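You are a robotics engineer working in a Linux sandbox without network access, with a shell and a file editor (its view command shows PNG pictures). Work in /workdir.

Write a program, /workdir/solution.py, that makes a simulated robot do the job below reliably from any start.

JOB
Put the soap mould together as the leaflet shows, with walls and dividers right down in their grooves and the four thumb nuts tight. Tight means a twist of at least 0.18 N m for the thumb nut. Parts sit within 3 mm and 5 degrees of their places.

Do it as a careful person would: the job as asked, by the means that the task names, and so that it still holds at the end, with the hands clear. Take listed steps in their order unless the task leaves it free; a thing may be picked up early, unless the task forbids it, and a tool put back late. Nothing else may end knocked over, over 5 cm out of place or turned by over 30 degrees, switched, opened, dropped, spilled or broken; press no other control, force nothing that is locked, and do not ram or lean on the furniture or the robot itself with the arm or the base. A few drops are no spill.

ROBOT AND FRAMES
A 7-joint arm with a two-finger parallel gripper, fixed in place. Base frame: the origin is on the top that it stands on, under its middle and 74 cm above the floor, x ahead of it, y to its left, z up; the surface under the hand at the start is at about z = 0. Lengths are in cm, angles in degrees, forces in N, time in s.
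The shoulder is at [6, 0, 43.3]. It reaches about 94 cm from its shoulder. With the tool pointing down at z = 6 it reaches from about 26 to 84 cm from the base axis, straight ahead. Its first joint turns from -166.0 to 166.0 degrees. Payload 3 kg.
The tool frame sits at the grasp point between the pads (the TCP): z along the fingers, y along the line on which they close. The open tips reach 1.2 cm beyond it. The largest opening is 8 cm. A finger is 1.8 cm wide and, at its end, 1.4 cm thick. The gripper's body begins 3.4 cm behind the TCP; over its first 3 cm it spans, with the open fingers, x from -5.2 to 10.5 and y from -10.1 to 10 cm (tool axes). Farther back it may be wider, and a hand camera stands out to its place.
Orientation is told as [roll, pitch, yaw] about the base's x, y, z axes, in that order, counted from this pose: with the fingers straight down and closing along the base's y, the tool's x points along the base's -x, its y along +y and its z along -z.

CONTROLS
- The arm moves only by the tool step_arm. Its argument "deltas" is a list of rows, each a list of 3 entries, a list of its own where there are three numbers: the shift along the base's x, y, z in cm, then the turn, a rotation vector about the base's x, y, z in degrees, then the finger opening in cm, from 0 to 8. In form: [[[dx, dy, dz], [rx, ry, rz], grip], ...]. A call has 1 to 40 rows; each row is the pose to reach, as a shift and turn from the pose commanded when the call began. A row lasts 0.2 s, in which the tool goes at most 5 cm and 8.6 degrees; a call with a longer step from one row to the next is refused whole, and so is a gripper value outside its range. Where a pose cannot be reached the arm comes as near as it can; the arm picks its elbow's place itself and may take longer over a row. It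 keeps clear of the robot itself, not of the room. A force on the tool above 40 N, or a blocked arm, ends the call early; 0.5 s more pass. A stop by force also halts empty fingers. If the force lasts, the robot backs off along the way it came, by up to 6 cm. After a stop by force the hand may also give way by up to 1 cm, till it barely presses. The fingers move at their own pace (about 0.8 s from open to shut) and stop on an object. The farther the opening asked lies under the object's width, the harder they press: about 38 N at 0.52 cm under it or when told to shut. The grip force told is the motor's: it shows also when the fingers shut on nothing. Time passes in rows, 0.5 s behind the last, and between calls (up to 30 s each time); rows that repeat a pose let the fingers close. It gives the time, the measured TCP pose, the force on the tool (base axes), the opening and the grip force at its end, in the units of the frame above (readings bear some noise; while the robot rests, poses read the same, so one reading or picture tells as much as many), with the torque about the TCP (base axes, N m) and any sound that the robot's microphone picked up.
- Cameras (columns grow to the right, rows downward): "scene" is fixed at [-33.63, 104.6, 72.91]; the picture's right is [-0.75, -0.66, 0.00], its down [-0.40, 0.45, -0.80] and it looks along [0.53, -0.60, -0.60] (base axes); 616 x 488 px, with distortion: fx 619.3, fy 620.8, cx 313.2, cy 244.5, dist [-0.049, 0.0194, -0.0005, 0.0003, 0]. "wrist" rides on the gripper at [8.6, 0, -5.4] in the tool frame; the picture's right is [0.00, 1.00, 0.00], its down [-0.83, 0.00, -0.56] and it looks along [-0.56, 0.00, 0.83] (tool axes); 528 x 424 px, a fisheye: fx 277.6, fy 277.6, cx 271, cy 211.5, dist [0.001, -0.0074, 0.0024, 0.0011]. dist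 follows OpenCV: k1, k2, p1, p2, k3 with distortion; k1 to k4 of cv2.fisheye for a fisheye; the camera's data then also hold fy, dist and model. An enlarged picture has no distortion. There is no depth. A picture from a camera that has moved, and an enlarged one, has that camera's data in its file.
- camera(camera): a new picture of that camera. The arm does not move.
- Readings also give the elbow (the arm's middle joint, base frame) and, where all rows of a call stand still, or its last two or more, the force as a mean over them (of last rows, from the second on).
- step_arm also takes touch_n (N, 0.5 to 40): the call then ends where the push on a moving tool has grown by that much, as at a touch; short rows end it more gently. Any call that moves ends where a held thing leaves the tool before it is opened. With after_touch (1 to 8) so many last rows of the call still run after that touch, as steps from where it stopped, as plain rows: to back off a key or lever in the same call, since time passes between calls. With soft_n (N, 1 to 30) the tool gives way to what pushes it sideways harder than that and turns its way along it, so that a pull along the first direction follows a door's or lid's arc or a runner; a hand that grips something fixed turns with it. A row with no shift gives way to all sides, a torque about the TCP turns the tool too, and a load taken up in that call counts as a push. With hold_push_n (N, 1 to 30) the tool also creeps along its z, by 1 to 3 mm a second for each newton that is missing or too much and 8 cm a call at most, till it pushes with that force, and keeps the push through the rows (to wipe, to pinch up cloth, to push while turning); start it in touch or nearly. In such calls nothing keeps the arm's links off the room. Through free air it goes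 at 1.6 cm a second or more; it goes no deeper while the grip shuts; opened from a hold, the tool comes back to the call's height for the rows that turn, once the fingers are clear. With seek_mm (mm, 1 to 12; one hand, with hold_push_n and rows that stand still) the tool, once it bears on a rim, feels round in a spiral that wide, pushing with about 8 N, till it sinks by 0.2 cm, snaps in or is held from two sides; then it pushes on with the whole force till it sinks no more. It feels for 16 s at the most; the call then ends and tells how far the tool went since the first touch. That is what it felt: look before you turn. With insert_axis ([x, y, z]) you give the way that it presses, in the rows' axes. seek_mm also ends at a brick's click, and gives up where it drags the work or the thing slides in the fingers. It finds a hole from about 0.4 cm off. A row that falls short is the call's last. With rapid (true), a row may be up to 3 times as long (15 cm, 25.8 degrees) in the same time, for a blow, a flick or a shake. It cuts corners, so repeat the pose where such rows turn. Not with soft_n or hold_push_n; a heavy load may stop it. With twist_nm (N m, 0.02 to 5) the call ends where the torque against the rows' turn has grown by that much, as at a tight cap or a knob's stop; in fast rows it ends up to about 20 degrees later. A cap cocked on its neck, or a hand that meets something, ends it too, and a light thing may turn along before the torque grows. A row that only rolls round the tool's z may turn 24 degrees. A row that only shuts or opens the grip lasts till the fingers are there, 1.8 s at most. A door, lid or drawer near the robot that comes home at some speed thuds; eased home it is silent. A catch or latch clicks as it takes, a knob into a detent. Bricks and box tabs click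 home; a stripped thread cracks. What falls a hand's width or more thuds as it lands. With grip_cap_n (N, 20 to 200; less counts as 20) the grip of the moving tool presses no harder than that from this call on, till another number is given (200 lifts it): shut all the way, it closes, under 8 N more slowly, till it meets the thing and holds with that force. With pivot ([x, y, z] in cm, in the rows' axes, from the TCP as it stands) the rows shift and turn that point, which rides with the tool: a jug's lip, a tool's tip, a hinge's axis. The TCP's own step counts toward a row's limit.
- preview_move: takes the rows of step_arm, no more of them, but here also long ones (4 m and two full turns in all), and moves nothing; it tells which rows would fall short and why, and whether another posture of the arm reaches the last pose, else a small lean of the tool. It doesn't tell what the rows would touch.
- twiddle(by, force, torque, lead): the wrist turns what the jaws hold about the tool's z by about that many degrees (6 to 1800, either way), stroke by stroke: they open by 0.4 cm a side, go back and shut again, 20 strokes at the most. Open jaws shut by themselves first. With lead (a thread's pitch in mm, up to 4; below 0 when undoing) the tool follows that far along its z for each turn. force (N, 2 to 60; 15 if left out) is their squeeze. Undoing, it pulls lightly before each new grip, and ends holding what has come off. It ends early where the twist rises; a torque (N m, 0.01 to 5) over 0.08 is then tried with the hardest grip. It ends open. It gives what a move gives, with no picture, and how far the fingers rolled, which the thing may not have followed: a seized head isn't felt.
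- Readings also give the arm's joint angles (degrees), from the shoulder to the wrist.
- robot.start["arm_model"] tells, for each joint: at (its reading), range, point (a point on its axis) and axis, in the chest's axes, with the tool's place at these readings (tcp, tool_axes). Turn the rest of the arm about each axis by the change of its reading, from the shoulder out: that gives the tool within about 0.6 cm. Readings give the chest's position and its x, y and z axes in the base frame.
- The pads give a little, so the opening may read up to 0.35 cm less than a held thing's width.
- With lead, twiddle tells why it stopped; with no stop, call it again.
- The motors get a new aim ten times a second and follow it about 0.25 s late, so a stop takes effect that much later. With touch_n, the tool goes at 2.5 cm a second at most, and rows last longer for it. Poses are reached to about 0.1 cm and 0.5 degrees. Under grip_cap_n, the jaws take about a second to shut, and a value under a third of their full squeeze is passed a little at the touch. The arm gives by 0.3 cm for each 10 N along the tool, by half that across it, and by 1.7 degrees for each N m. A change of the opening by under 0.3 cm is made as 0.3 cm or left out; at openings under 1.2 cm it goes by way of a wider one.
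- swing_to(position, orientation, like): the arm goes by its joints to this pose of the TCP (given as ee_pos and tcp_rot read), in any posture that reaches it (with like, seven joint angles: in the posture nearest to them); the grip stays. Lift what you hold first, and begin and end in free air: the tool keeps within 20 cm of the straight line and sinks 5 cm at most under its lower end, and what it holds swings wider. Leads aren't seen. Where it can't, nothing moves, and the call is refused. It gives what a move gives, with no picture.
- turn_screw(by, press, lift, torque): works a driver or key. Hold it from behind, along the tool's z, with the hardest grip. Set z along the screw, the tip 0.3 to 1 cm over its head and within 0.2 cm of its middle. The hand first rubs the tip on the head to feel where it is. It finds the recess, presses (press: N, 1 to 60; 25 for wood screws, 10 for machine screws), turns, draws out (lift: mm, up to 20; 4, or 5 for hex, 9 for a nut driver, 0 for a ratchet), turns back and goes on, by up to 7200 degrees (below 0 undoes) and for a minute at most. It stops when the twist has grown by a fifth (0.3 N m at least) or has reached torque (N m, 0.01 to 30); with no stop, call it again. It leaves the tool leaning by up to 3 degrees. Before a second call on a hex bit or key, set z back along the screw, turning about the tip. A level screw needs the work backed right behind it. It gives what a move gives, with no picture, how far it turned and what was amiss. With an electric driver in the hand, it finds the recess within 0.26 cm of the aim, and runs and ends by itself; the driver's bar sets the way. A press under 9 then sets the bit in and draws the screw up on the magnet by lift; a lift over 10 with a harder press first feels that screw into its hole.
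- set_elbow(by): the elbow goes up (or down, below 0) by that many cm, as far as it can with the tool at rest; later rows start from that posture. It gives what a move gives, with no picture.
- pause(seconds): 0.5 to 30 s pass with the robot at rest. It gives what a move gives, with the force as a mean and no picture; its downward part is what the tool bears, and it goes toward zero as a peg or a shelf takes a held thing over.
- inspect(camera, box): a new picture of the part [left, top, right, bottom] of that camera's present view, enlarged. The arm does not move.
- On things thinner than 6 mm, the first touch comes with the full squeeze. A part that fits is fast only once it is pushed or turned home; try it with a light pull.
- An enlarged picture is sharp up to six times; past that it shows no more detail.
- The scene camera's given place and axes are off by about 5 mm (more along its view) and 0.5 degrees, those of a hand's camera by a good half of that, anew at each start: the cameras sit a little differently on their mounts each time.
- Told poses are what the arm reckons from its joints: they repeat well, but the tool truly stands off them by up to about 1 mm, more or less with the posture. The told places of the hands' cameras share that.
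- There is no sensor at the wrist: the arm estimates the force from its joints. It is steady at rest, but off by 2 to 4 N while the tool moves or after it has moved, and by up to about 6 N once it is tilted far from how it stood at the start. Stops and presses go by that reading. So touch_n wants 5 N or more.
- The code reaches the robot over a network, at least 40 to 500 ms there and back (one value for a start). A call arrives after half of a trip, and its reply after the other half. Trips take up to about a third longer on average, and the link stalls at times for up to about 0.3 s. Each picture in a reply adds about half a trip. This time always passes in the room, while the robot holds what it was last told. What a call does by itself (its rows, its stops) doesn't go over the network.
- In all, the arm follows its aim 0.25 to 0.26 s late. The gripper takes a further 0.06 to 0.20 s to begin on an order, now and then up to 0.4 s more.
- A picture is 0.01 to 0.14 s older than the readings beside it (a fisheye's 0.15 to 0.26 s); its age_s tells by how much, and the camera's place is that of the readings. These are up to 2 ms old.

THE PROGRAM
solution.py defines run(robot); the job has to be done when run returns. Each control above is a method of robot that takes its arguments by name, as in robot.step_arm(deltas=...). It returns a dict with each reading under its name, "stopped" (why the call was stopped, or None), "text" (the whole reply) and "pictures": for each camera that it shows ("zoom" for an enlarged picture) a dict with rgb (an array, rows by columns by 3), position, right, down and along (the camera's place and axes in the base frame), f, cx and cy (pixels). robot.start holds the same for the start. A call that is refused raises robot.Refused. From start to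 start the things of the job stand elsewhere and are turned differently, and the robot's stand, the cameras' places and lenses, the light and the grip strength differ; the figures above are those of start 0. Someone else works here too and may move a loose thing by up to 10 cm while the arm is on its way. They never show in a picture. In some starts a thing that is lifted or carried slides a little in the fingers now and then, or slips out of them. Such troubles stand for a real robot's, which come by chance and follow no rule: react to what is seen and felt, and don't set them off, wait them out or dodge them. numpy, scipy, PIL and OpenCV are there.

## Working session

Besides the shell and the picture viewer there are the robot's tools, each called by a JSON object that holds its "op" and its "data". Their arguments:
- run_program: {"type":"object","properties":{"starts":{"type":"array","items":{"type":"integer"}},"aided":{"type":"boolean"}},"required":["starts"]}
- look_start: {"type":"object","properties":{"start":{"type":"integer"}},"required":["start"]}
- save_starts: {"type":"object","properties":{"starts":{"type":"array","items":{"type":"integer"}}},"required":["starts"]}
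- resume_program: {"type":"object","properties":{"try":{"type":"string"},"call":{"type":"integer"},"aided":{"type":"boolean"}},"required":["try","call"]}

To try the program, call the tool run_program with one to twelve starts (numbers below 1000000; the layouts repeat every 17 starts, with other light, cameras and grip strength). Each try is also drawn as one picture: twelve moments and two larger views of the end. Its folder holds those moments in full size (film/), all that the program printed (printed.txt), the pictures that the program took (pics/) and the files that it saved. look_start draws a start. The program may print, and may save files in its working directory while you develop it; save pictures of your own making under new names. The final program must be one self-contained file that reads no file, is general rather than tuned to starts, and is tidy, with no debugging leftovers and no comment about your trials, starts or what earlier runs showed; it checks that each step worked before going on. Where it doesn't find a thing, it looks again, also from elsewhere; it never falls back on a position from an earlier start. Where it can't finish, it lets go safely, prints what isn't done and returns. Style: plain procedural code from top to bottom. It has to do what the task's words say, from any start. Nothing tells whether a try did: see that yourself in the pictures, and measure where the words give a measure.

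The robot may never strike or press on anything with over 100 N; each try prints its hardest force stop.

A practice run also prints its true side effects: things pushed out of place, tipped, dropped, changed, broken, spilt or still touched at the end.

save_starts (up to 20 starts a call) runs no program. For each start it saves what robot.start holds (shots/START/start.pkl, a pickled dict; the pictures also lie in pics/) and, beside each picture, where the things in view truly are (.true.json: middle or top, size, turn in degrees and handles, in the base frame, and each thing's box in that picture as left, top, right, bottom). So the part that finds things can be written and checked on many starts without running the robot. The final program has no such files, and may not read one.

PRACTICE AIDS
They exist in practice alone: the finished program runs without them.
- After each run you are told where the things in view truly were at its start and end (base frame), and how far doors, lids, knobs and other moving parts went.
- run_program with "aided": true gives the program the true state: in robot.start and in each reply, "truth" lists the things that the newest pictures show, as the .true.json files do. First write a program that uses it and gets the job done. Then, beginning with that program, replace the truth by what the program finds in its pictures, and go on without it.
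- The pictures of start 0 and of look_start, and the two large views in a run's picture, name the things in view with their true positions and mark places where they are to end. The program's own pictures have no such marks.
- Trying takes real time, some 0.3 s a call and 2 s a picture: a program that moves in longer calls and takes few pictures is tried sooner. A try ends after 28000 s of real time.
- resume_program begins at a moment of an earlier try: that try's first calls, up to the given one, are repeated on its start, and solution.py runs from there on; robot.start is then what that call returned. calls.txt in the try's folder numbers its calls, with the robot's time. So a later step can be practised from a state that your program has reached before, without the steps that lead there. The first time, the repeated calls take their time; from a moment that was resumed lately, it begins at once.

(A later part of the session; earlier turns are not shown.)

View /workdir/dev/o.png

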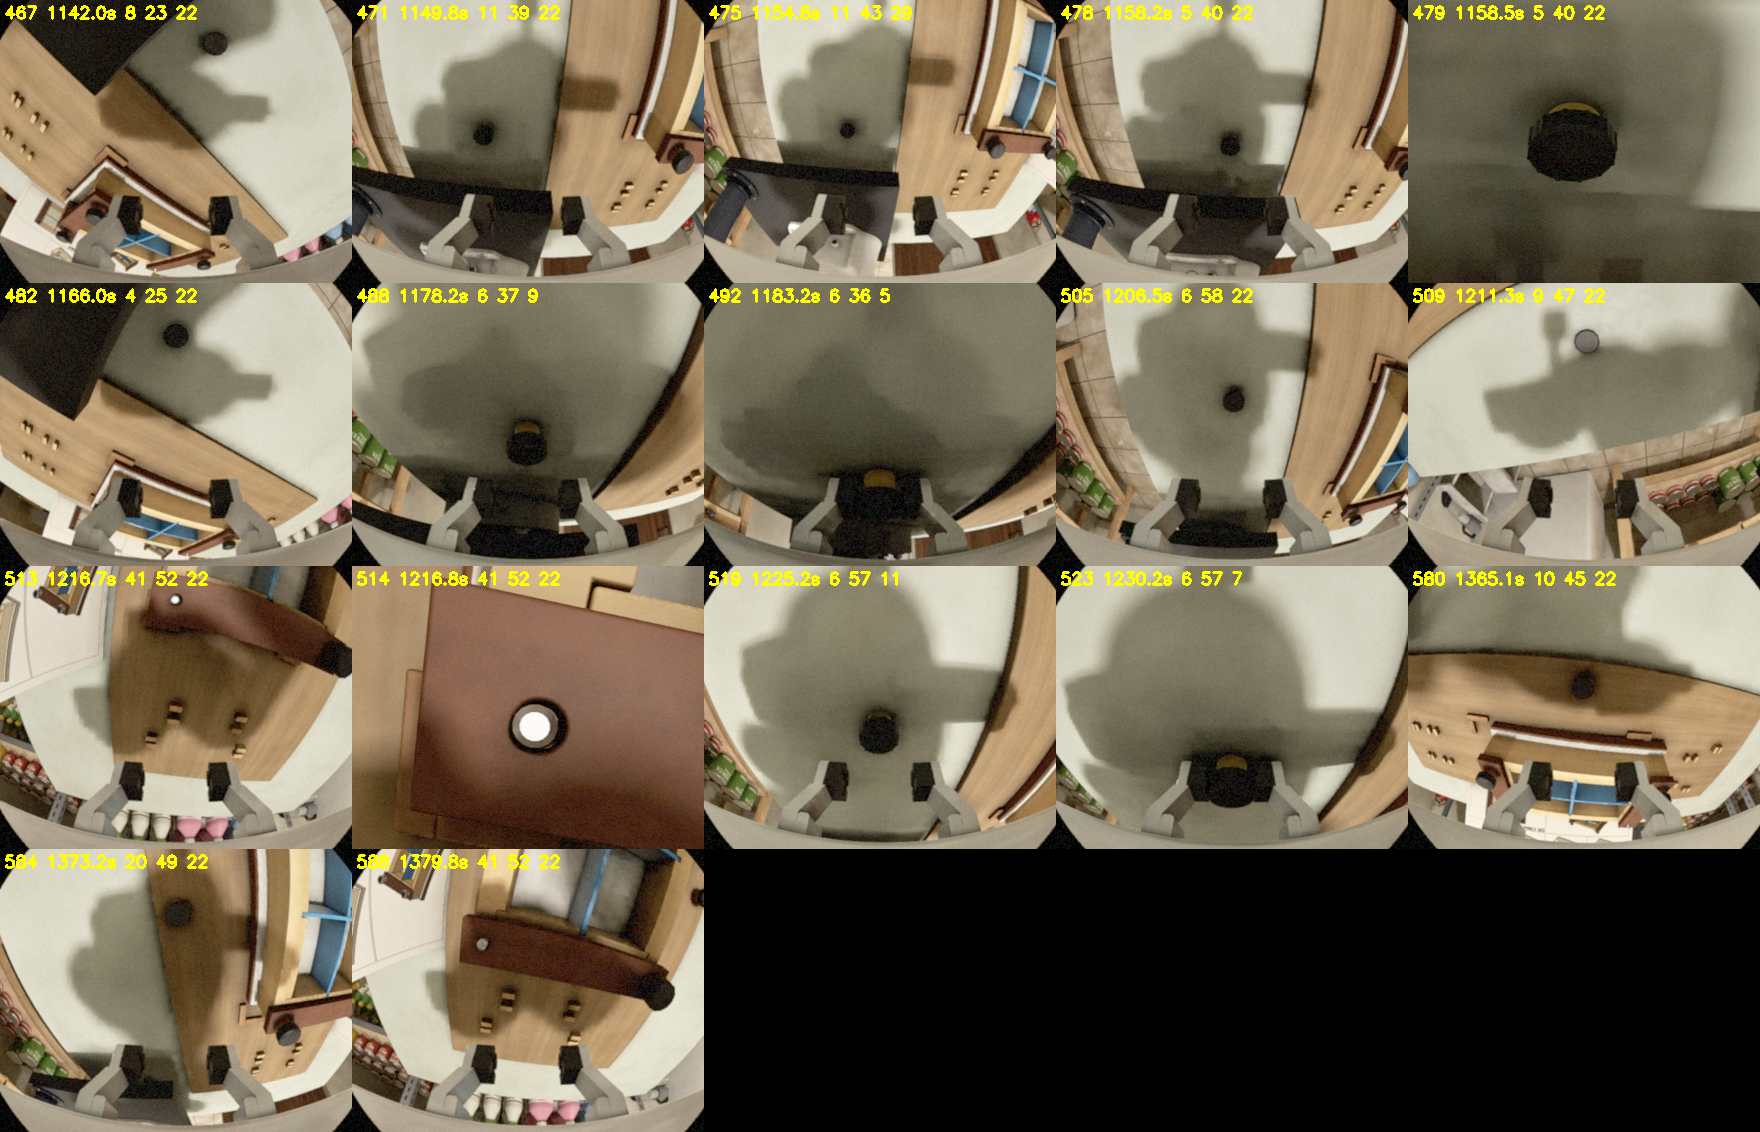

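```bash
cd /workdir; sed -n '523,580p' runs/039_start101/calls.txt | awk '{printf "%s %s %s; ",$1,$2,substr($4,1,5)}'; echo; echo "height after turning / pull distance:"; grep -h "nut start" runs/0{2[4-9],3[01]}_start*/trace.txt | awk '{print $(NF)}' | sort -n | uniq -c | tr -s ' \n' ' '; echo;  grep -h "nut start" runs/0{2[4-9],3[01]}_start*/trace.txt | awk '{print $(NF-1)}' | sort -n | uniq -c | tr -s ' \n' ' '; echo; grep -B3 -A4 STOP runs/031_start*/trace.txt | cut -c10-200 | head -40
```

```text
523 1230.2 camer; 524 1231.4 step_; 525 1232.6 step_; 526 1234.8 step_; 527 1237.3 swing; 528 1239.4 step_; 529 1243.0 step_; 530 1248.2 step_; 531 1250.2 step_; 532 1251.5 step_; 533 1254.7 swing; 534 1258.2 swing; 535 1259.6 step_; 536 1262.7 step_; 537 1266.2 step_; 538 1268.2 step_; 539 1269.6 step_; 540 1273.3 swing; 541 1274.7 step_; 542 1277.8 step_; 543 1283.0 step_; 544 1285.0 step_; 545 1286.4 step_; 546 1288.5 swing; 547 1290.0 swing; 548 1292.1 swing; 549 1295.8 swing; 550 1297.1 step_; 551 1301.7 step_; 552 1306.9 step_; 553 1308.9 step_; 554 1310.5 step_; 555 1311.5 step_; 556 1313.7 swing; 557 1315.2 swing; 558 1317.4 swing; 559 1320.9 swing; 560 1322.3 step_; 561 1327.1 step_; 562 1328.7 step_; 563 1329.7 step_; 564 1331.0 step_; 565 1335.8 step_; 566 1337.4 step_; 567 1338.4 step_; 568 1339.8 step_; 569 1344.5 step_; 570 1346.7 step_; 571 1352.8 swing; 572 1354.2 step_; 573 1357.8 step_; 574 1358.8 step_; 575 1359.8 step_; 576 1361.0 step_; 577 1362.9 step_; 578 1364.0 step_; 579 1365.0 pause; 580 1365.1 camer; 
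height after turning / pull distance:
 1 -0.03 1 -0.02 4 -0.01 61 0.00 15 0.01 1 0.02 1 0.05 5 0.60 
 1 0.47 3 0.48 1 0.49 6 0.50 7 0.51 8 0.52 13 0.53 4 0.54 11 0.55 8 0.56 8 0.57 2 0.58 4 0.59 1 0.60 2 0.61 2 0.62 2 0.63 1 0.65 2 0.66 1 0.69 1 0.72 1 0.73 
start74/trace.txt-469 #64 plan ('[ 0.   -0.    0.12][180.   0. 180.]', True)
start74/trace.txt-479 #65 confirm [ 0.06 -0.02 -0.02][-0.   0.1 -0.1] 0.86
start74/trace.txt-486 #66 gripped [ 0.03 -0.   -0.  ][-0.   0.  -0.1] 0.86 3.32
start74/trace.txt:489 #66 STOP step_arm stopped in row 3: the held thing left the tool; the commanded pose is now the measured one [0.29, 40.26, 6.51]
start74/trace.txt-491 #66 PRINT Trying again: the clamp bar has slipped out of the fingers.
start74/trace.txt-500 #68 located clamp bar [-1.28 39.71  2.4 ][ -9.1   6.5 124.8] 0.79 measure_bar
start74/trace.txt-500 #68 seated? [ 5.15 29.12 -6.5 ][-9.1  6.5 34.9]
start74/trace.txt-500 #68 plan ('[0.   0.   0.12][180.   0. 180.]', True)

start75/trace.txt-773 #85 stud [-0.11  0.01  0.  ] 0.79
start75/trace.txt-783 #86 confirm [ 0.02 -0.03 -0.01][0. 0. 0.] 0.74
start75/trace.txt-804 #87 nut touch 0.66
start75/trace.txt:804 #87 STOP step_arm stopped in row 23: the force on the tool passed its limit at 40 N (the readings are from after the stop); the  [27.68, 52.15, 12.1]
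start75/trace.txt-811 #87 nut start 0.59 0.05
start75/trace.txt-876 #87 twiddle 900.00 [27.68, 52.14, 11.06] None
start75/trace.txt-938 #87 twiddle 900.00 [27.69, 52.13, 10.76] None
start75/trace.txt-974 #87 twiddle 382.00 [27.83, 52.17, 10.61] the twist at the wrist rose to the torque asked for

start78/trace.txt-842 #91 plan ('[ 0.    0.   -0.62][-179.8   -0.2 -119.9]', True)
start78/trace.txt-848 #93 stud [-0.05  0.08 -0.  ] 0.72
start78/trace.txt-855 #94 confirm [ 0.09 -0.   -0.01][-0.  0. -0.] 0.65
start78/trace.txt:876 #95 STOP step_arm stopped in row 14: the force on the tool passed its limit at 40 N (the readings are from after the stop); the  [27.65, 47.3, 11.45]
start78/trace.txt-879 #95 nut touch 0.77
start78/trace.txt-887 #95 nut start 0.60 0.01
start78/trace.txt-952 #95 twiddle 900.00 [27.65, 47.3, 11.19] None
start78/trace.txt-1014 #95 twiddle 900.00 [27.59, 47.29, 11.01] None

start82/trace.txt-491 #70 located thumb nut [ 9.38 52.5   0.  ][180.   0. 180.] 0.95 measure_nut
start82/trace.txt-491 #70 plan ('[ 0.    0.   -1.72][  0.  -32.   89.8]', False)
start82/trace.txt-507 #71 confirm [ 0.02 -0.04 -0.01][ 0.  0. -0.] 0.53
start82/trace.txt:517 #72 STOP step_arm stopped in row 8: the held thing left the tool; the commanded pose is now the measured one [9.4, 53.76, 15.48]
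start82/trace.txt-519 #72 PRINT Trying again: the thumb nut has slipped out of the fingers.
start82/trace.txt-527 #76 located thumb nut [ 9.4  53.71  0.  ][180.   0. 180.] 0.97 measure_nut
start82/trace.txt-527 #76 plan ('[ 0.    0.   -1.72][  0.  -32.   89.8]', False)
start82/trace.txt-542 #77 confirm [ 0.   -0.1  -0.02][-0.1  0.  -0. ] 0.50
```

View /workdir/runs/039_start101/film/08_1239s.png

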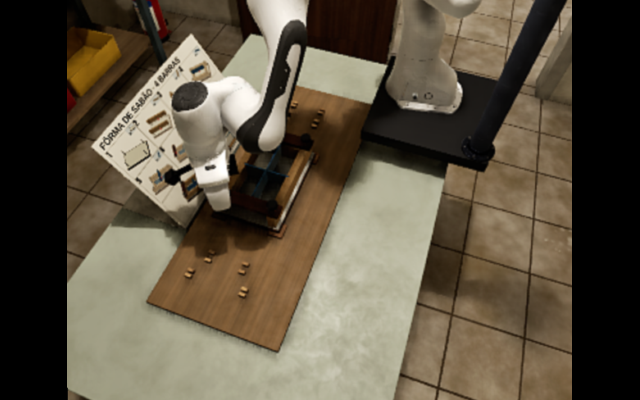

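```bash
cd /workdir; ls; wc -l src/*.py; cat src/70_job.py
```

```text
__pycache__
dev
mk.sh
pics
rs.sh
runs
shots
solution.py
src
start0
  143 src/10_head.py
  238 src/20_arm.py
  122 src/30_cam.py
  241 src/40_see.py
  430 src/50_find.py
  459 src/60_handle.py
  299 src/70_job.py
 1932 total
# ---------------------------------------------------------------- fitting walls, dividers and bars

def search_offsets(step):
    """Level offsets to try, from none outward."""
    yield from [np.zeros(3)] * 2
    for radius, count in ((1, 4), (1.5, 8), (2.6, 10)):
        for angle in (np.arange(count) * (count // 2 + 1 if count > 4 else 1)) * 360 / count:
            yield step * radius * level_way(angle)


def well_held(part):
    """Whether a part hangs straight enough and deep enough in the fingers to be fitted as it is."""
    tips = apply(inv(part.in_hand), [0, 0, TIP])
    return tips[2] < -min(1.3, 0.38 * part.kind.size[2]) and abs(upright_lean(part.in_hand[:3, 2]) - part.lean) < 6


def over(part, seat, height):
    """The tool's pose that holds a part so high over a seat."""
    return shifted(seat @ inv(part.in_hand), UP * height)


def hover(part):
    """Brings the held part over a free seat, gripping it afresh if it has slid, and measures that seat."""
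    kind = part.kind
    for _ in range(5):
        seat = usable_seat(part, part.in_hand) if well_held(part) else None
        top = None if seat is None else overhead(over(part, seat, kind.entry + 2.5))
        if top is not None:
            if apart(S.aim, top) > 2:
                travel(top)
            move(over(part, seat, kind.entry + 2.0), touch_n=8)
            view, _ = check_hold(part)
            if well_held(part):
                remeasure_mould(view, 0.05, [part_box(kind, view.tool @ part.in_hand)])
                return min(free_seats(kind), key=lambda other: np.linalg.norm(other - seat))
        if kind not in DIVIDERS:
            break
        grip_afresh(part)
    raise Trouble(f"the {kind.name} cannot be brought to its place in this hold")


def lower_in(part, seat):
    """Lowers the held part for as long as it gets on; tells how high its ends stay over the seat."""
    kind, height = part.kind, part.kind.entry + 0.4
    move(over(part, seat, height), stride=1.0)
    for _ in range(6):
        if height > kind.entry - 0.5:
            move(over(part, seat, kind.entry - 0.7), stride=0.1, touch_n=5)
        else:
            low = over(part, seat, min(height, 0.4))
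            run_rows(line(S.aim, low, 0.4) + line(low, over(part, seat, -1.0), 0.1), touch_n=8)
        if abs(S.aim[2, 3] - over(part, seat, 0)[2, 3]) > 0.17:
            check_hold(part, 2.5)
        ends = apply(S.aim @ part.in_hand, [(x * kind.size[0], 0, 0) for x in (-0.5, 0.5)])[:, 2] - seat[2, 3]
        before, height = height, ends.max()
        trace("push", ends)
        if ends.mean() < 0.3 or height > min(before, kind.entry) - 0.1 or not well_held(part):
            break
    return ends


def insert(part):
    """Brings the held part into its seat, feeling for the way in."""
    check_hold(part)
    for number, offset in enumerate(search_offsets(0.08)):
        if number in (0, 1, 6, 14) or not well_held(part):
            seat = hover(part)
        ends = lower_in(part, seat @ pose(offset))
        trace("tap", number, ends)
        if ends.mean() < 0.5 and ends.max() < 0.8:
            return
        move(shifted(S.aim, UP * (part.kind.entry + 0.5 - ends.min())), stride=1.0)
    raise Trouble(f"the {part.kind.name} does not go in")


def in_seat(part, frame):
    change = inv(nearest_seat(part)) @ frame
    trace("seated?", change)
    return np.linalg.norm(change[:3, 3]) < 0.3 and tilt(change) < 1.5 and abs(heading(change[:, 0])) < 2.5


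def note_seated(part):
    """Looks whether a part that was let go is right down in its seat; if it is not, it counts as loose again."""
    kind, view = part.kind, look_at_mould()
    remeasure_mould(view, 0.15, [part_box(kind, nearest_seat(part))])
    seat, blockers = nearest_seat(part), part_boxes(S.fitted)
    frame, quality = fit([view], kind, seat, (0.1, 0.1, 0.2, 0.01, 0.7, 0.4), blockers, (0.25, 0.12, 0.1))
    trace("seat quality", quality)
    if quality > 0.6 and in_seat(part, frame):
        part.pose = fit([view], kind, seat, (0.1, 0.1, 0.003, 0.01, 0.01, 0.4), blockers, (0.2, 0.1))[0]
        S.fitted.append(part)
    else:
        S.loose.insert(0, part)


def put_in(part):
    insert(part)
    release(part)
    note_seated(part)


# ---------------------------------------------------------------- the thumb nuts

def turning_yaw(seat):
    """A yaw of the tool over a seat from which it can turn clockwise by more than half a turn."""
    return heading(seat[:2, 3] - SHOULDER) + 160


def stud_in(view, tip):
    """The middle of the bright stud tip in its dark hole near a point, or None."""
    grain = 0.015
    flat, _, points = plan_view(view, tip, 1.3, grain)
    shade = np.log(flat[..., 2] + 10)
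    bright = np.clip((shade - np.median(shade) - 0.2) / 0.6, 0, 1).astype(np.float32)
    radius = grain * np.hypot(*np.mgrid[-30:31, -30:31])
    disc, rim = radius < STUD_RADIUS, (radius > STUD_RADIUS + 0.03) & (radius < STUD_RADIUS + 0.14)
    match = cv2.filter2D(bright, -1, (disc / disc.sum() - rim / rim.sum()).astype(np.float32))[30:-30, 30:-30]
    trace("stud", points[30:-30, 30:-30][match > match.max() - 0.03].mean(0) - tip, match.max())
    return points[30:-30, 30:-30][match > match.max() - 0.03].mean(0) if match.max() > 0.5 else None


def stud_under(seat):
    """The seat of a nut, set right by a close look at its stud from above; None if no bare stud shows."""
    tip = seat[:3, 3] + UP * (NUT.entry - NUT.size[2])
    go_to_lookout(tip, 12.0, turning_yaw(seat) - 115, 0.03)
    found = stud_in(look_closely(tip, 1.5), tip)
    return None if found is None else shifted(seat, found - tip)


def start_nut(nut, seat):
    """Sets the held nut on its stud and turns it till a light pull finds the thread holding."""
    def above(height, offset, spin=0):
        return hand_down(seat[:3, 3] + offset + UP * height, turning_yaw(seat) - spin) @ pose(-nut.in_hand[:3, 3])

    for offset in itertools.islice(search_offsets(0.12), 1, 8):
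        top = overhead(above(NUT.entry + 1.2, offset))
        if top is None:
            raise Trouble("the thumb nut cannot be brought to its stud")
        travel(top)
        move(above(NUT.entry + 1.2, offset), stride=1.0)
        move(above(0, offset), stride=0.1, touch_n=5)
        height = S.aim[2, 3] - above(0, offset)[2, 3]
        trace("nut touch", height)
        if height > NUT.entry + 0.5:
            raise Trouble("the thumb nut has slid in the fingers")
        if height > 0.25:
            run_rows([above(height, offset, spin) for spin in range(10, 231, 10)], hold_push_n=5)
            before = S.aim[2, 3]
            move(shifted(S.aim, UP * 0.6), stride=0.1, touch_n=7)
            trace("nut start", before - above(0, offset)[2, 3], S.aim[2, 3] - before)
            if S.aim[2, 3] - before < 0.35:
                return
    raise Trouble("the thumb nut does not take the thread")


def twist_nut(nut, height, most):
    """Takes hold of a nut so high over its seat and turns it by up to an angle; tells whether it came tight."""
    set_fingers(NUT.size[1] + 1.2)
    if not move(hand_down(nut.pose[:3, 3] + UP * (height - 0.5), heading(S.aim[:, 1]) - 90), stride=0.5, touch_n=8):
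        raise Trouble("the fingers met something on the way to a thumb nut")
    for angle, torque in [(min(most, 900), TWIST)] * int(np.ceil(most / 900)) + [(180, LEAST_TWIST)]:
        S.reading = S.robot.twiddle(by=angle, lead=THREAD_LEAD, torque=torque)
        S.aim, S.opening = measured(), S.reading["gripper_width"]
        nut.rolled += S.reading["fingers rolled"]
        trace("twiddle", S.reading["fingers rolled"], S.reading["ee_pos"], S.reading["stopped"])
        if "rose to the torque" in str(S.reading["stopped"]) and nut.rolled > LEAST_ROLL:
            return True
    return False


def screw_on(nut, seat):
    """Starts the held nut on its stud and runs it down."""
    start_nut(nut, seat)
    release(nut, 1.2)
    nut.pose, nut.rolled = seat, 0.0
    S.fitted.append(nut)
    if not twist_nut(nut, NUT.entry - 0.12, 2700) and stud_under(seat) is not None:
        S.loose.insert(0, S.fitted.pop())


def nut_is_tight(nut):
    """Tightens a fitted nut once more, and tells whether it is right down and has its twist."""
    low = hand_down(nut.pose[:3, 3] + 2 * UP, turning_yaw(nut.pose) - 60)
    for most in (120, 2700, 900):
        try:
            top = overhead(low)
            go_down([shifted(low, 4 * UP) if top is None else top, low], NUT.size[1] + 1.2)
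            S.way_out = []
            if twist_nut(nut, 0.1, most):
                return True
        except S.mishaps as trouble:
            print(f"Trying again: {trouble}.")
    return False


# ---------------------------------------------------------------- the job

def prepare(robot):
    S.robot, S.reading, S.mishaps = robot, robot.start, (Trouble, robot.Refused, ValueError)
    S.model, S.chest = robot.start["arm_model"], np.array(robot.start["chest position"])
    S.aim, S.opening, S.way_out, S.held, S.dropped = measured(), 8.0, [], None, None
    S.body_points = np.vstack([box_points(low, high, 1.4) for low, high in HAND_BOXES] +
                              [[(x, y, z) for x, z in CAMERA_OUTLINE for y in (-1.4, 0, 1.4)]])
    S.fixtures, S.racks, S.loose, S.fitted = [box(pose(), *STAND)], [], [], []
    S.false_spots, S.failed_grasps, S.drags = [], [], []
    S.mounts, S.lens_error, S.base = [], pose(), S.aim


def advance(kind):
    """Takes one part of this kind to its seat, or at least to a handier place."""
    part = locate(kind)
    if kind is not NUT and not is_fallen(part.kind) and in_seat(part, part.pose):
        forget(part)
        S.fitted.append(part)
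        return
    grasp = plan_grasp(part)
    trace("plan", grasp and (fmt(grasp.hold), grasp.ready))
    if grasp is None:
        if part.put_off or missing(kind) + len(of_kind(S.loose, kind)) == 1:
            drag(part)
        part.put_off = True
    elif kind is NUT and grasp.ready:
        seat = free_seats(NUT)[0]
        found = stud_under(seat)
        pick(part, grasp)
        screw_on(part, seat if found is None else found)
    else:
        pick(part, grasp)
        if is_fallen(part.kind):
            stand_up(part)
        elif grasp.ready or kind in DIVIDERS:
            put_in(part)
        else:
            lay_down(part)


def recover():
    """After a mishap: sees to the part in the hand, or looks whether a lost one fell into its seat."""
    if S.held is not None and S.held.kind in DIVIDERS:
        grip_afresh(S.held)
        put_in(S.held)
    elif S.held is not None:
        lay_down(S.held)
    part, S.dropped = S.dropped, None
    if part is not None and part.kind in KIT[:5] and ground(part.pose[:3, 3]) == BASE_TOP:
        note_seated(part)
    elif part is not None:
        S.loose.insert(0, loose_part(part.kind, on_floor(part.kind, part.pose)))
    rise()


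def fit_one(kind):
    """Keeps at it till one more part of this kind is in its place."""
    count, deadline = len(S.fitted), S.reading["t"] + PATIENCE
    for _ in range(25):
        try:
            recover()
            if len(S.fitted) == count:
                advance(kind)
        except S.mishaps as trouble:
            print(f"Trying again: {trouble}.")
        if len(S.fitted) > count:
            return
        if S.reading["t"] > deadline:
            break
    raise Trouble(f"a {kind.name} could not be fitted")


def clear_hand():
    """Puts down what is still held, if need be right below, and takes the hand up and away."""
    try:
        if S.held is not None:
            lay_down(S.held)
    except Trouble:
        if S.held is not None:
            move(shifted(S.aim, -UP * S.aim[2, 3]), stride=0.4, touch_n=6)
            release(S.held)
    rise()
    go_to_lookout(S.base[:3, 3], 26.0)


def run(robot):
    prepare(robot)
    try:
        survey()
        for kind in KIT:
            for _ in range(kind.count):
                fit_one(kind)
        if not all([nut_is_tight(nut) for nut in of_kind(S.fitted, NUT)]):
            raise Trouble("a thumb nut is not tight")
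        print("The mould is put together.")
    except S.mishaps as trouble:
        left = [(kind.count - len(of_kind(S.fitted, kind)), kind.name) for kind in KIT]
        undone = [f"fit {count} x {name}" for count, name in left if count] + ["tighten the thumb nuts"]
        print(f"Not finished: {trouble}. Still to do: {', '.join(undone)}.")
    try:
        clear_hand()
    except S.mishaps as trouble:
        print(f"The hand is not clear: {trouble}.")
```

```bash
cd /workdir; cat src/60_handle.py
```

```text
# ---------------------------------------------------------------- choosing how to take a part

def just_over(tool):
    """The tool drawn a little upward, square to its closing line."""
    return shifted(tool, 1.5 * unit(UP - tool[:3, 1] * tool[2, 1]))


def way_in(tool, opening, skip=None):
    """The poses by which the hand comes down to a low pose, or None if they are not all free."""
    if not reachable(tool):
        return None
    low = just_over(tool)
    before = low @ pose([0, 0, -2.5])
    top = overhead(before)
    if top is None or not reachable(before):
        return None
    way = line(top, before, 2.0) + line(before, low, 1.3)
    return [top, before, low] if all(clearance(step, opening, skip) > 0.2 for step in way) else None


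def straight_holds(part):
    """Ways to take a wall, divider or bar across its width, the handiest first.

    Each is the tool's pose, the opening and whether the part can be fitted in that hold. A flat part may be
    taken askew, so that the shutting fingers swing it into line.
    """
    kind, (length, width, height) = part.kind, part.kind.size
    rolls, skews = (0, -5, 5, -10, 10, -14, 14, -20, 20), (0, -12, 12, -20, 20, -28, 28, -36, 36)
    if height > width:
        rolls = skews = (0,)
    options = itertools.product((0, -0.3, 0.3, -0.6, 0.6, -0.9, 0.9), (0, -12, 12, -25, 25, 38), rolls, skews, (0, 180))
    options = [(3 * abs(share) + abs(pitch) / 15 + abs(roll) / 3 + abs(skew) / 9, share, pitch, roll, skew, side)
               for share, pitch, roll, skew, side in options if not (roll and skew) and (pitch or not skew)]
    corners = [[(x, y, TIP) for x in (-0.6, 0.6)] for y in (-width / 2, width / 2)]
    for _, share, pitch, roll, skew, side in sorted(options):
        hold = level((0, 0, 0), side) @ level((share * (length / 2 - 1) - kind.offset, 0, 0), skew)
        hold = hold @ pose(axes=DOWN @ turn([roll, 0, 0]) @ turn([0, pitch, 0]))
        opening = width + 1.1 + abs(skew) / 18
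        bites = -apply(hold, corners)[..., 2].min(1)
        depths = np.arange(kind.depth + TIP, min(0.3 * height, 1.2), -0.08)
        tools = [part.pose @ shifted(hold, UP * (bites.min() - bite)) for bite in depths]
        if clearance(tools[-1], opening) <= 0.08 or not reachable(tools[0]):
            continue
        for bite, tool in zip(depths, tools):
            if clearance(tool, opening) > 0.08:
                swung = apply(tool @ squared(inv(tool) @ part.pose), part_points(kind) * [1, 1, 0.6])
                free = gaps(swung, obstacles(part)).min() > 0.1 if skew else clearance(tool, width + 0.3, part) > -0.05
                if free:
                    square = abs(roll) + abs(skew) == 0 and abs(pitch) < 20
                    yield tool, opening, square and abs(share) < 0.5 and bite > 0.7
                break


def nut_holds(nut):
    """Ways to take a nut by its knob, those that best let it be stood upright first."""
    axis, middle = nut.pose[:3, 2], apply(nut.pose, [0, 0, -KNOB_HEIGHT / 2])
    standing, opening = abs(axis[2]) > 0.8, NUT.size[1] + 1.0
    if standing:
        yaws = [(heading(S.base[:, 0]) + spin, 0.3 * abs(np.sin(np.radians(spin)))) for spin in range(0, 360, 15)]
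    else:
        yaws = [(heading(axis) + side + spin, abs(spin) / 5) for side in (0, 180) for spin in range(-40, 41, 8)]
    lifts = (0, 0.3, 0.55, 0.8, 1.1) if standing else (0, 0.3, 0.55)
    spots = sorted((4 * lift ** 2 + 3 * abs(aside), lift, aside) for lift in lifts for aside in (0, -0.3, 0.3))
    for leans in ((0,), range(-32, 51, 8)) if axis[2] > 0.8 else (range(-32, 51, 8),):
        options = []
        for (yaw, cost), lean in itertools.product(yaws, leans):
            tool = leaning(middle, yaw, lean)
            needed = upright_lean(tool[:3, :3].T @ axis)
            cost += abs(needed - np.clip(needed, -30, 46)) / 7 + (abs(lean) + abs(needed)) / 30 + (lean / 50) ** 4
            if clearance(shifted(tool, UP * spots[-1][1]), opening, nut) < -0.3:
                continue
            for more, lift, aside in spots:
                moved = shifted(tool, UP * lift + aside * level_way(yaw))
                room = clearance(moved, opening, nut)
                if room > 0.1:
                    ready = lean == 0 and axis[2] > 0.9 and lift < 1
                    options.append((cost + more + 14 * max(0.0, 0.35 - room) * ready, moved, ready))
                if room > (0.35 if lean == 0 else 0.1):
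                    break
        for _, tool, ready in sorted(options, key=lambda option: option[0]):
            if reachable(tool):
                yield tool, opening, ready


def leaning(place, yaw, lean):
    """The tool leaning about its closing line; a lean above zero lifts its camera."""
    return hand_down(place, yaw) @ pose(axes=turn([0, lean, 0]))


def upright_lean(axis):
    """The lean at which an axis, given in the tool frame, points up."""
    return np.degrees(np.arctan2(axis[0], -axis[2]))


def squared(in_hand):
    """A part's pose in the hand once the pads have centred it and turned it square to them."""
    up = unit(in_hand[:3, 2] * [1, 0, 1])
    side = np.array([0, np.sign(in_hand[1, 1]) or 1.0, 0])
    return pose(axes=np.array([np.cross(side, up), side, up]).T) @ pose(inv(in_hand)[:3, 3] * [-1, 0, -1])


def free_seats(kind):
    """Where a part of this kind may still go, from the measured base and the grooves that take it."""
    height = kind.size[2]
    if kind is SIDE:
        seats = [level((0, v * STUD_V, height), 90 + 90 * v) for v in (1, -1)]
    elif kind is END:
        seats = [level((9.6 * u, 0, height), 90 * u) for u in (1, -1)]
    elif kind is BAR:
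        seats = [level((STUD_U * u, 0, SIDE.size[2] + height), yaw) for u in (1, -1) for yaw in (90, -90)]
    elif kind is NUT:
        seats = [pose((STUD_U * u, STUD_V * v, STUD_HEIGHT - kind.entry + height))
                 for u, v in ((1, 1), (-1, -1), (1, -1), (-1, 1))]
    else:
        seats = [level((0, 0, height), yaw + 90 * (kind is SHORT)) for yaw in (0, 180)]
    seats = [S.base @ seat for seat in seats]
    seats = [seat for seat in seats if all(apart(seat, part.pose) > 2 for part in of_kind(S.fitted, kind))]
    return [in_grooves(kind, seat) for seat in seats] if kind in (END, LONG, SHORT) else seats


def in_grooves(kind, seat):
    """A seat set right between the grooves that lie nearest to its ends."""
    grooves = np.array([apply(part.pose, [place, part.kind.size[1] / 2 - depth, 0])
                        for part in S.fitted if part.kind.stuff == "wood" for place, _, depth in part.kind.notches])
    ends = apply(seat, [(share * kind.size[0], 0, 0) for share in (-0.5, 0.5)])
    a, b = (grooves[np.linalg.norm(grooves - end, axis=1).argmin()] for end in ends)
    middle = (a + b) / 2
    if kind is SHORT:
        middle += (of_kind(S.fitted, LONG)[0].pose[:3, 3] - middle) / 3
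    return level([*middle[:2], seat[2, 3]], heading(b - a))


def nearest_seat(part):
    return min(free_seats(part.kind), key=lambda seat: np.linalg.norm(seat - part.pose))


def usable_seat(part, in_hand):
    """The nearest free seat that the hand can bring a part to, or None."""
    for seat in sorted(free_seats(part.kind), key=lambda seat: apart(seat, part.pose)):
        tool = seat @ inv(in_hand)
        above = shifted(tool, UP * (part.kind.entry + 2.5))
        if clearance(tool, part.kind.size[1] + 1.0, part) > 0 and reachable(tool) and reachable(above):
            return seat
    return None


def failures_near(tool):
    """How many grasps have come to nothing at about this pose."""
    return sum(np.linalg.norm(tool[:3, 3] - other[:3, 3]) < 0.8 and abs(tool[:3, 1] @ other[:3, 1]) > 0.98
               for other in S.failed_grasps)


def plan_grasp(part):
    """A grasp that lets the part be fitted, or else one to lay it down better, or None."""
    stopgap, tried = None, 0
    for tool, opening, ready in nut_holds(part) if part.kind is NUT else straight_holds(part):
        if failures_near(tool) > 1:
            continue
        tried += stopgap is not None
        if tried > 12:
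            break
        if not ready and stopgap is not None:
            continue
        if ready and part.kind is not NUT:
            ready = not is_fallen(part.kind) and usable_seat(part, inv(tool) @ part.pose) is not None
        grasp = Record(hold=inv(part.pose) @ tool, opening=opening, ready=ready, way=way_in(tool, opening, part))
        if grasp.way is not None and ready:
            return grasp
        if grasp.way is not None and stopgap is None:
            stopgap = grasp
    return stopgap


# ---------------------------------------------------------------- taking, holding and laying down

def go_down(way, opening):
    """Sets the fingers and follows a way in as far as its last stretch."""
    rise()
    if S.held is None:
        set_fingers(opening)
    travel(way[0])
    S.way_out = way[::-1]
    if not move(way[1]):
        raise Trouble("the way down is blocked")


def pick(part, grasp):
    """Takes a part and lifts it to travelling height."""
    kind = part.kind
    go_down(grasp.way, grasp.opening)
    confirm_place(part)
    tool = part.pose @ grasp.hold
    S.failed_grasps.append(tool)
    run_rows(line(S.aim, just_over(tool), 0.5) + line(just_over(tool), tool, 0.3), touch_n=7)
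    if np.linalg.norm(S.aim[:3, 3] - tool[:3, 3]) > 0.3:
        raise Trouble(f"the fingers met something on the way to the {kind.name}")
    grip(part)
    S.failed_grasps.pop()
    if kind is not NUT and ground(part.pose[:3, 3]) == BASE_TOP:
        ease_out(part)
    rise()


def ease_out(part):
    """Levels a part that rests askew on the mould while lifting it, so that it does not bind there."""
    length, _, height = part.kind.size
    middle = apply(part.pose, [0, 0, -height]) + UP * (height + length / 2 * abs(part.pose[2, 0]) + 0.3)
    move(level(middle, heading(part.pose[:, 0])) @ inv(part.in_hand), stride=0.25)
    S.way_out = []


def by_near_end(view, kind, frame):
    """A divider's pose, shifted along it so that the edges of its end under the camera lie where they show."""
    (length, width, height), lens = kind.size, apply(inv(frame), view.pose[:3, 3])
    sense, shifts = np.sign(lens[0]), np.arange(-1.3, 1.3, 0.02)
    reach, falls = length / 2 + sense * shifts, []
    for depth in (0, height):
        edge = np.array([[(sense * far, share * width, -depth) for share in (-0.15, 0, 0.15)] for far in reach])
        step = np.array([0.008 * sense * (lens[2] + depth), 0, 0])
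        falls.append(sum(-np.sign(far) * colours(view, project(view, apply(frame, edge + far * step)))
                         for far in (-2, -1, 1, 2)).mean(1) @ LIKENESS[kind.stuff])
    face = (abs(lens[0]) - reach) * (1 / lens[2] - 1 / (lens[2] + height))
    total = falls[0] + falls[1] * np.clip(face / 0.015 - 0.7, 0, 1)
    return frame @ pose([shifts[total.argmax()] - 0.04 * sense, 0, 0])


def grip(part):
    """Shuts the fingers on a part, and notes how it sits in them."""
    kind, frame, opening = part.kind, part.pose, S.opening
    width = set_fingers(0.0) + 0.1 * (kind is NUT)
    if not max(0.12, kind.size[1] - 0.4) < width < kind.size[1] + 0.4:
        set_fingers(opening)
        raise Trouble(f"the fingers did not get the {kind.name}")
    view = look()
    if kind is NUT:
        part.in_hand = squared(inv(view.tool) @ frame @ pose([0, 0, -KNOB_HEIGHT / 2])) @ pose([0, 0, KNOB_HEIGHT / 2])
    else:
        part.in_hand = squared(inv(view.tool) @ frame)
        frame = view.tool @ part.in_hand
        if kind in DIVIDERS:
            frame = by_near_end(view, kind, frame)
        frame, quality = fit([view], kind, frame, (0.04, 0.05, 0.02, 0.01, 0.1, 0.05), reaches=(0.15, 0.1))
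        trace("gripped", inv(part.in_hand) @ inv(view.tool) @ frame, quality, width)
        if quality > 0.5:
            part.in_hand = inv(view.tool) @ frame
    part.lean, S.held = upright_lean(part.in_hand[:3, 2]), part
    forget(part)


def confirm_place(part):
    """A last look from just above a part, which someone may have moved."""
    view = look()
    frame, quality = fit([view], part.kind, part.pose, (0.1, 0.1, 0.03, 0.3, 0.3, 0.5), reaches=(0.25, 0.12))
    trace("confirm", inv(part.pose) @ frame, quality)
    if quality < (0.15 if part.kind is NUT else 0.3):
        raise Trouble(f"the {part.kind.name} is not where it was")
    if quality > 0.6:
        part.pose = frame


def check_hold(part, allowed=3.5):
    """Looks at the part in the hand; notes if it has slid, or turned by more than is allowed, and tells so."""
    view, kind, results = look(), part.kind, []
    for drop, pitch in itertools.product((0, 0.7, 1.4, 2.1) if kind is not BAR else (0, 0.5), (0, -5, 5, -12, 12)):
        guess = view.tool @ pose([0, 0, drop], turn([0, pitch, 0])) @ part.in_hand
        frame, quality = fit([view], kind, guess, (0.15, 0.02, 0.5, 0.01, 3, 0.05), reaches=(0.3, 0.12, 0.06))
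        results.append((quality + 0.08 * (not results), inv(view.tool) @ frame))
    quality, in_hand = max(results, key=lambda result: result[0])
    change = inv(part.in_hand) @ in_hand
    slid = quality > 0.5 and (abs(change[2, 3]) > 0.25 or tilt(change) > allowed)
    trace("held", change, quality, slid)
    if slid:
        part.in_hand = in_hand
    return view, slid


def free_spots(kind):
    """Level poses for a part on free stretches of the board or the table, the nearest and roomiest first.

    Those for a fallen part lie beside the board, with y pointing away from it.
    """
    things = [(into, half) for into, half in obstacles() if (half[:2] < 30).all()]
    corner = np.array([kind.size[0] / 2 + 1, kind.size[1] / 2 + 1, 0])
    outline, spots = box_points(-corner, corner, 1.5), []
    places = itertools.product(range(-37, 38, 2), np.arange(-28.5, 10, 1.5), (0,) if kind is NUT else (0, 90, 45, -45))
    if is_fallen(kind):
        (left, near, _), (right, far, _) = np.array(BOARD) + [[-BESIDE], [BESIDE]]
        places = [(u, v, yaw) for u in range(-35, 36, 2) for v, yaw in ((near, 180), (far, 0))]
        places += [(u, v, yaw) for v in range(-14, 9, 2) for u, yaw in ((left, 90), (right, -90))]
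    for u, v, yaw in places:
        frame = S.base @ level((u, v, 0), yaw)
        reach, foot = np.linalg.norm(frame[:2, 3] - SHOULDER), apply(frame, outline)
        if 33 < reach < 76 and np.ptp(ground(foot)) == 0:
            floor = ground(foot[0])
            room = min(3.0, box_gaps(foot + UP * (floor + 0.8 - BASE_TOP), things).min())
            if room > 0.4:
                cost = apart(frame, S.aim) / 12 - room + abs(reach - 48) / 8 + max(0, v) / 3 + (floor < BOARD_TOP)
                spots.append((cost + 4 * (reach > 68), shifted(frame, UP * (floor + kind.size[2] - BASE_TOP))))
    return [frame for _, frame in sorted(spots, key=lambda spot: spot[0])]


def handy(kind, spot):
    """Whether the hand has room for what comes next to a wall, divider or bar at a spot."""
    if is_fallen(kind):
        return tipping_way(kind, spot) is not None
    holds = [spot @ hand_down((0, 0, 0.4 - kind.depth), yaw) for yaw in (0, 180)]
    return any(clearance(hold, kind.size[1] + 1.1) > 0.3 and reachable(hold) for hold in holds)


def resting_tools(part):
    """Tool poses that would put the held part down on a free spot, a nut as nearly upright as it can."""
    spots = free_spots(part.kind)
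    if part.kind is not NUT:
        sides = TOP_OUTWARD.get(part.kind.name, (0, 180)) if is_fallen(part.kind) else (0, 180)
        for spot in spots:
            for side in sides if handy(part.kind, spot) else ():
                yield spot @ level((0, 0, 0), side) @ inv(part.in_hand)
        return
    needed, rims = upright_lean(part.in_hand[:3, 2]), apply(part.in_hand, np.vstack(nut_rims()))
    for share in (1, 0.9, 0.8, 0.5, 0):
        for spot, spin in itertools.product(spots[:150:6], range(0, 360, 30)):
            tool = leaning([*spot[:2, 3], 0], heading(S.aim[:, 1]) - 90 + spin, share * np.clip(needed, -33, 50))
            nut = tool @ part.in_hand
            regrasps = [leaning(spot[:3, 3], heading(nut[:, 2]) + side, lean) for side, lean in ((0, 45), (180, -32))]
            if tilt(nut) < 12 or not share or any(clearance(hand, 3.6) > 0.3 and reachable(hand) for hand in regrasps):
                yield shifted(tool, UP * (ground(spot[:3, 3]) - apply(tool, rims)[:, 2].min()))


def lower_to_rest(part):
    """Brings the held part down on a free spot, or as close over one as the hand has room for."""
    opening = part.kind.size[1] + 1.0
    tries = ((tool, lift) for lifts in ((0, 0.25, 0.5), (0.9, 1.4)) for tool in resting_tools(part) for lift in lifts)
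    for tool, lift in tries:
        way = clearance(shifted(tool, UP * lift), opening) > 0.02 and way_in(shifted(tool, UP * lift), opening)
        if way:
            go_down(way, opening)
            run_rows(line(S.aim, way[2], 0.5) + line(way[2], shifted(tool, UP * (lift or -0.4)), 0.15), touch_n=6)
            return
    raise Trouble(f"there is no room to put the {part.kind.name} down")


def release(part, gap=1.0):
    S.held = None
    set_fingers(min(8.0, max(part.kind.size[1], S.reading["gripper_width"]) + gap))


def lay_down(part):
    lower_to_rest(part)
    trace("laid", part.pose)
    release(part)
    S.loose.insert(0, part)
    rise()


def grip_afresh(part):
    """Stands a divider that has slid on the board, and takes it again at the proper depth without leaving it."""
    kind = part.kind
    lower_to_rest(part)
    part.pose = on_floor(kind, part.pose)
    release(part, 0.4)
    S.loose.insert(0, part)
    hold = hand_down(part.pose[:3, 3], heading(S.aim[:, 1]) - 90) @ pose([kind.offset, 0, kind.depth])
    move(hold, stride=0.4, touch_n=7)
    S.way_out = []
    grip(part)
    rise()


def tipper(kind, spot, yaw, angle):
    """The pose of the shut fingers at the outer rim of a fallen part that leans so steeply on the board's edge."""
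    _, width, thickness = kind.size
    sine, cosine = np.sin(np.radians(angle)), np.cos(np.radians(angle))
    out = np.clip(min(BOARD_TOP / cosine, thickness) * sine + width * cosine, thickness + 0.2, width) - 0.1
    high = np.clip(width * sine - 0.4, 0.1, width - 1.2)
    return spot @ hand_down((0, out + 0.9 - BESIDE, high + TIP - thickness), yaw)


def tipping_way(kind, spot, skip=None):
    """The tool's yaw, its pose just beyond a fallen part at a spot beside the board and the way there, or None."""
    for yaw in (-90, 90):
        start = shifted(tipper(kind, spot, yaw, 0), spot[:3, 1] * (BESIDE - kind.size[1] / 2 + 0.7))
        poses = [start] + [tipper(kind, spot, yaw, angle) for angle in (0, 89)]
        if all(clearance(shifted(tool, 0.3 * UP), 0.0, skip) > 0.2 and reachable(tool) for tool in poses):
            way = way_in(start, 0.0)
            if way is not None:
                return yaw, start, way
    return None


def stand_up(part):
    """Lays a fallen part beside the board, pushes its foot against the board's edge and tips it upright there."""
    kind = part.kind
    lay_down(part)
    spot = level([*part.pose[:2, 3], kind.size[2]], heading(part.pose[:, 0]))
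    spot = spot @ level((0, 0, 0), 180 * (ground(apply(spot, [0, BESIDE + 2, 0])) > 0))
    found = tipping_way(kind, spot, part)
    if found is None:
        raise Trouble(f"there is no room to stand the {kind.name} up")
    yaw, start, way = found
    go_down(way, 0.0)
    move(shifted(start, 0.5 * UP), stride=0.3)
    if not move(shifted(start, -0.6 * UP), stride=0.1, touch_n=5):
        spot = shifted(spot, UP * (S.aim[2, 3] - start[2, 3] + 0.02))
    home = tipper(kind, spot, yaw, 0)
    move(shifted(home, -0.8 * spot[:3, 1]), stride=0.15, touch_n=7)
    beyond = apply(inv(spot), S.aim[:3, 3])[1] - apply(inv(spot), home[:3, 3])[1]
    trace("pushed", beyond, S.reading["contact_force"])
    if abs(beyond) < 0.7:
        run_rows([tipper(kind, spot @ pose([0, beyond - (0.33 if angle < 50 else 0.1), 0]), yaw, angle)
                  for angle in [0, 0, *np.linspace(0, 89, 36)]])
        trace("tipped", S.reading["contact_force"])
        part.kind = next(other for other in KIT if other.name == kind.name)
        part.pose = on_floor(part.kind, spot @ pose([0, beyond + kind.size[2] / 2 - BESIDE, 0]))
    move(shifted(S.aim, 1.5 * spot[:3, 1]), stride=0.2)
    S.way_out = []
    rise()


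def drag(part):
    """Draws a part that cannot be gripped to where there is more room, with the shut fingertips on its top."""
    kind, shifts = part.kind, []
    points, boxes = apply(part.pose, part_points(kind)) + 0.3 * UP, obstacles(part)
    room = min(0.2, gaps(points, boxes).min() - 0.05)
    for yaw in range(0, 360, 15):
        free = itertools.takewhile(lambda far: gaps(points + far * level_way(yaw), boxes).min() > room, range(1, 14))
        shifts += [far * level_way(yaw) for far in free][1:]

    def awkwardness(shift):
        place = part.pose[:3, 3] + shift
        hand = hand_down(place + UP * max(0.6, TIP + 0.6 - kind.size[2]), heading(part.pose[:, 0]))
        room = max(clearance(hand @ level((0, 0, 0), side), kind.size[1] + 3.0, part) for side in (0, 180))
        room = min(0.5, room, box_gaps(points + shift + 0.5 * UP, boxes).min())
        tried = sum(apart(part.pose, start) < 1.5 and unit(shift) @ unit(way) > 0.8 for start, way in S.drags)
        tried += sum(apart(hand, start) < 3.2 for start, _ in S.drags)
        u, v, _ = apply(inv(S.base), place)
        remote = max(0.0, abs(np.linalg.norm(place[:2] - SHOULDER) - 52) - 18, abs(u) - 48, -v - 27)
        return remote - 8 * room + abs(np.linalg.norm(shift) - 4) / 8 + 6 * tried

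    slope = np.tan(np.radians(min(55.0, tilt(part.pose))))
    tops = apply(part.pose, [(x, 0, 0) for x in (0, -3, 3, -6, 6)]) + 1.2 * slope * UP
    if kind is NUT:
        tops = [[*apply(part.pose, [0, 0, -KNOB_HEIGHT / 2])[:2], apply(part.pose, nut_rims()[0])[:, 2].max()]]
    shifts.sort(key=awkwardness)
    for shift, lean, top, yaw in itertools.product(shifts[:4], (0, 20, 38), tops, range(0, 360, 20)):
        tool = leaning(top, yaw, lean) @ pose([0.8 * (lean > 0), 0, -TIP])
        if all(clearance(end, 0.0, part) > 0.3 and reachable(end) for end in (tool, shifted(tool, shift))):
            way = way_in(tool, 0.0, part)
            if way is not None:
                trace("drag", tool, shift)
                S.drags.append((part.pose, shift))
                go_down(way, 0.0)
                if not move(shifted(tool, -0.8 * UP), stride=0.15, touch_n=5) and S.aim[2, 3] < tool[2, 3] + 0.5:
                    move(shifted(S.aim, shift), stride=0.3, hold_push_n=7, touch_n=15)
                    part.pose, S.way_out = shifted(part.pose, shift), []
                rise()
                return
    raise Trouble(f"the {kind.name} cannot be reached")
```

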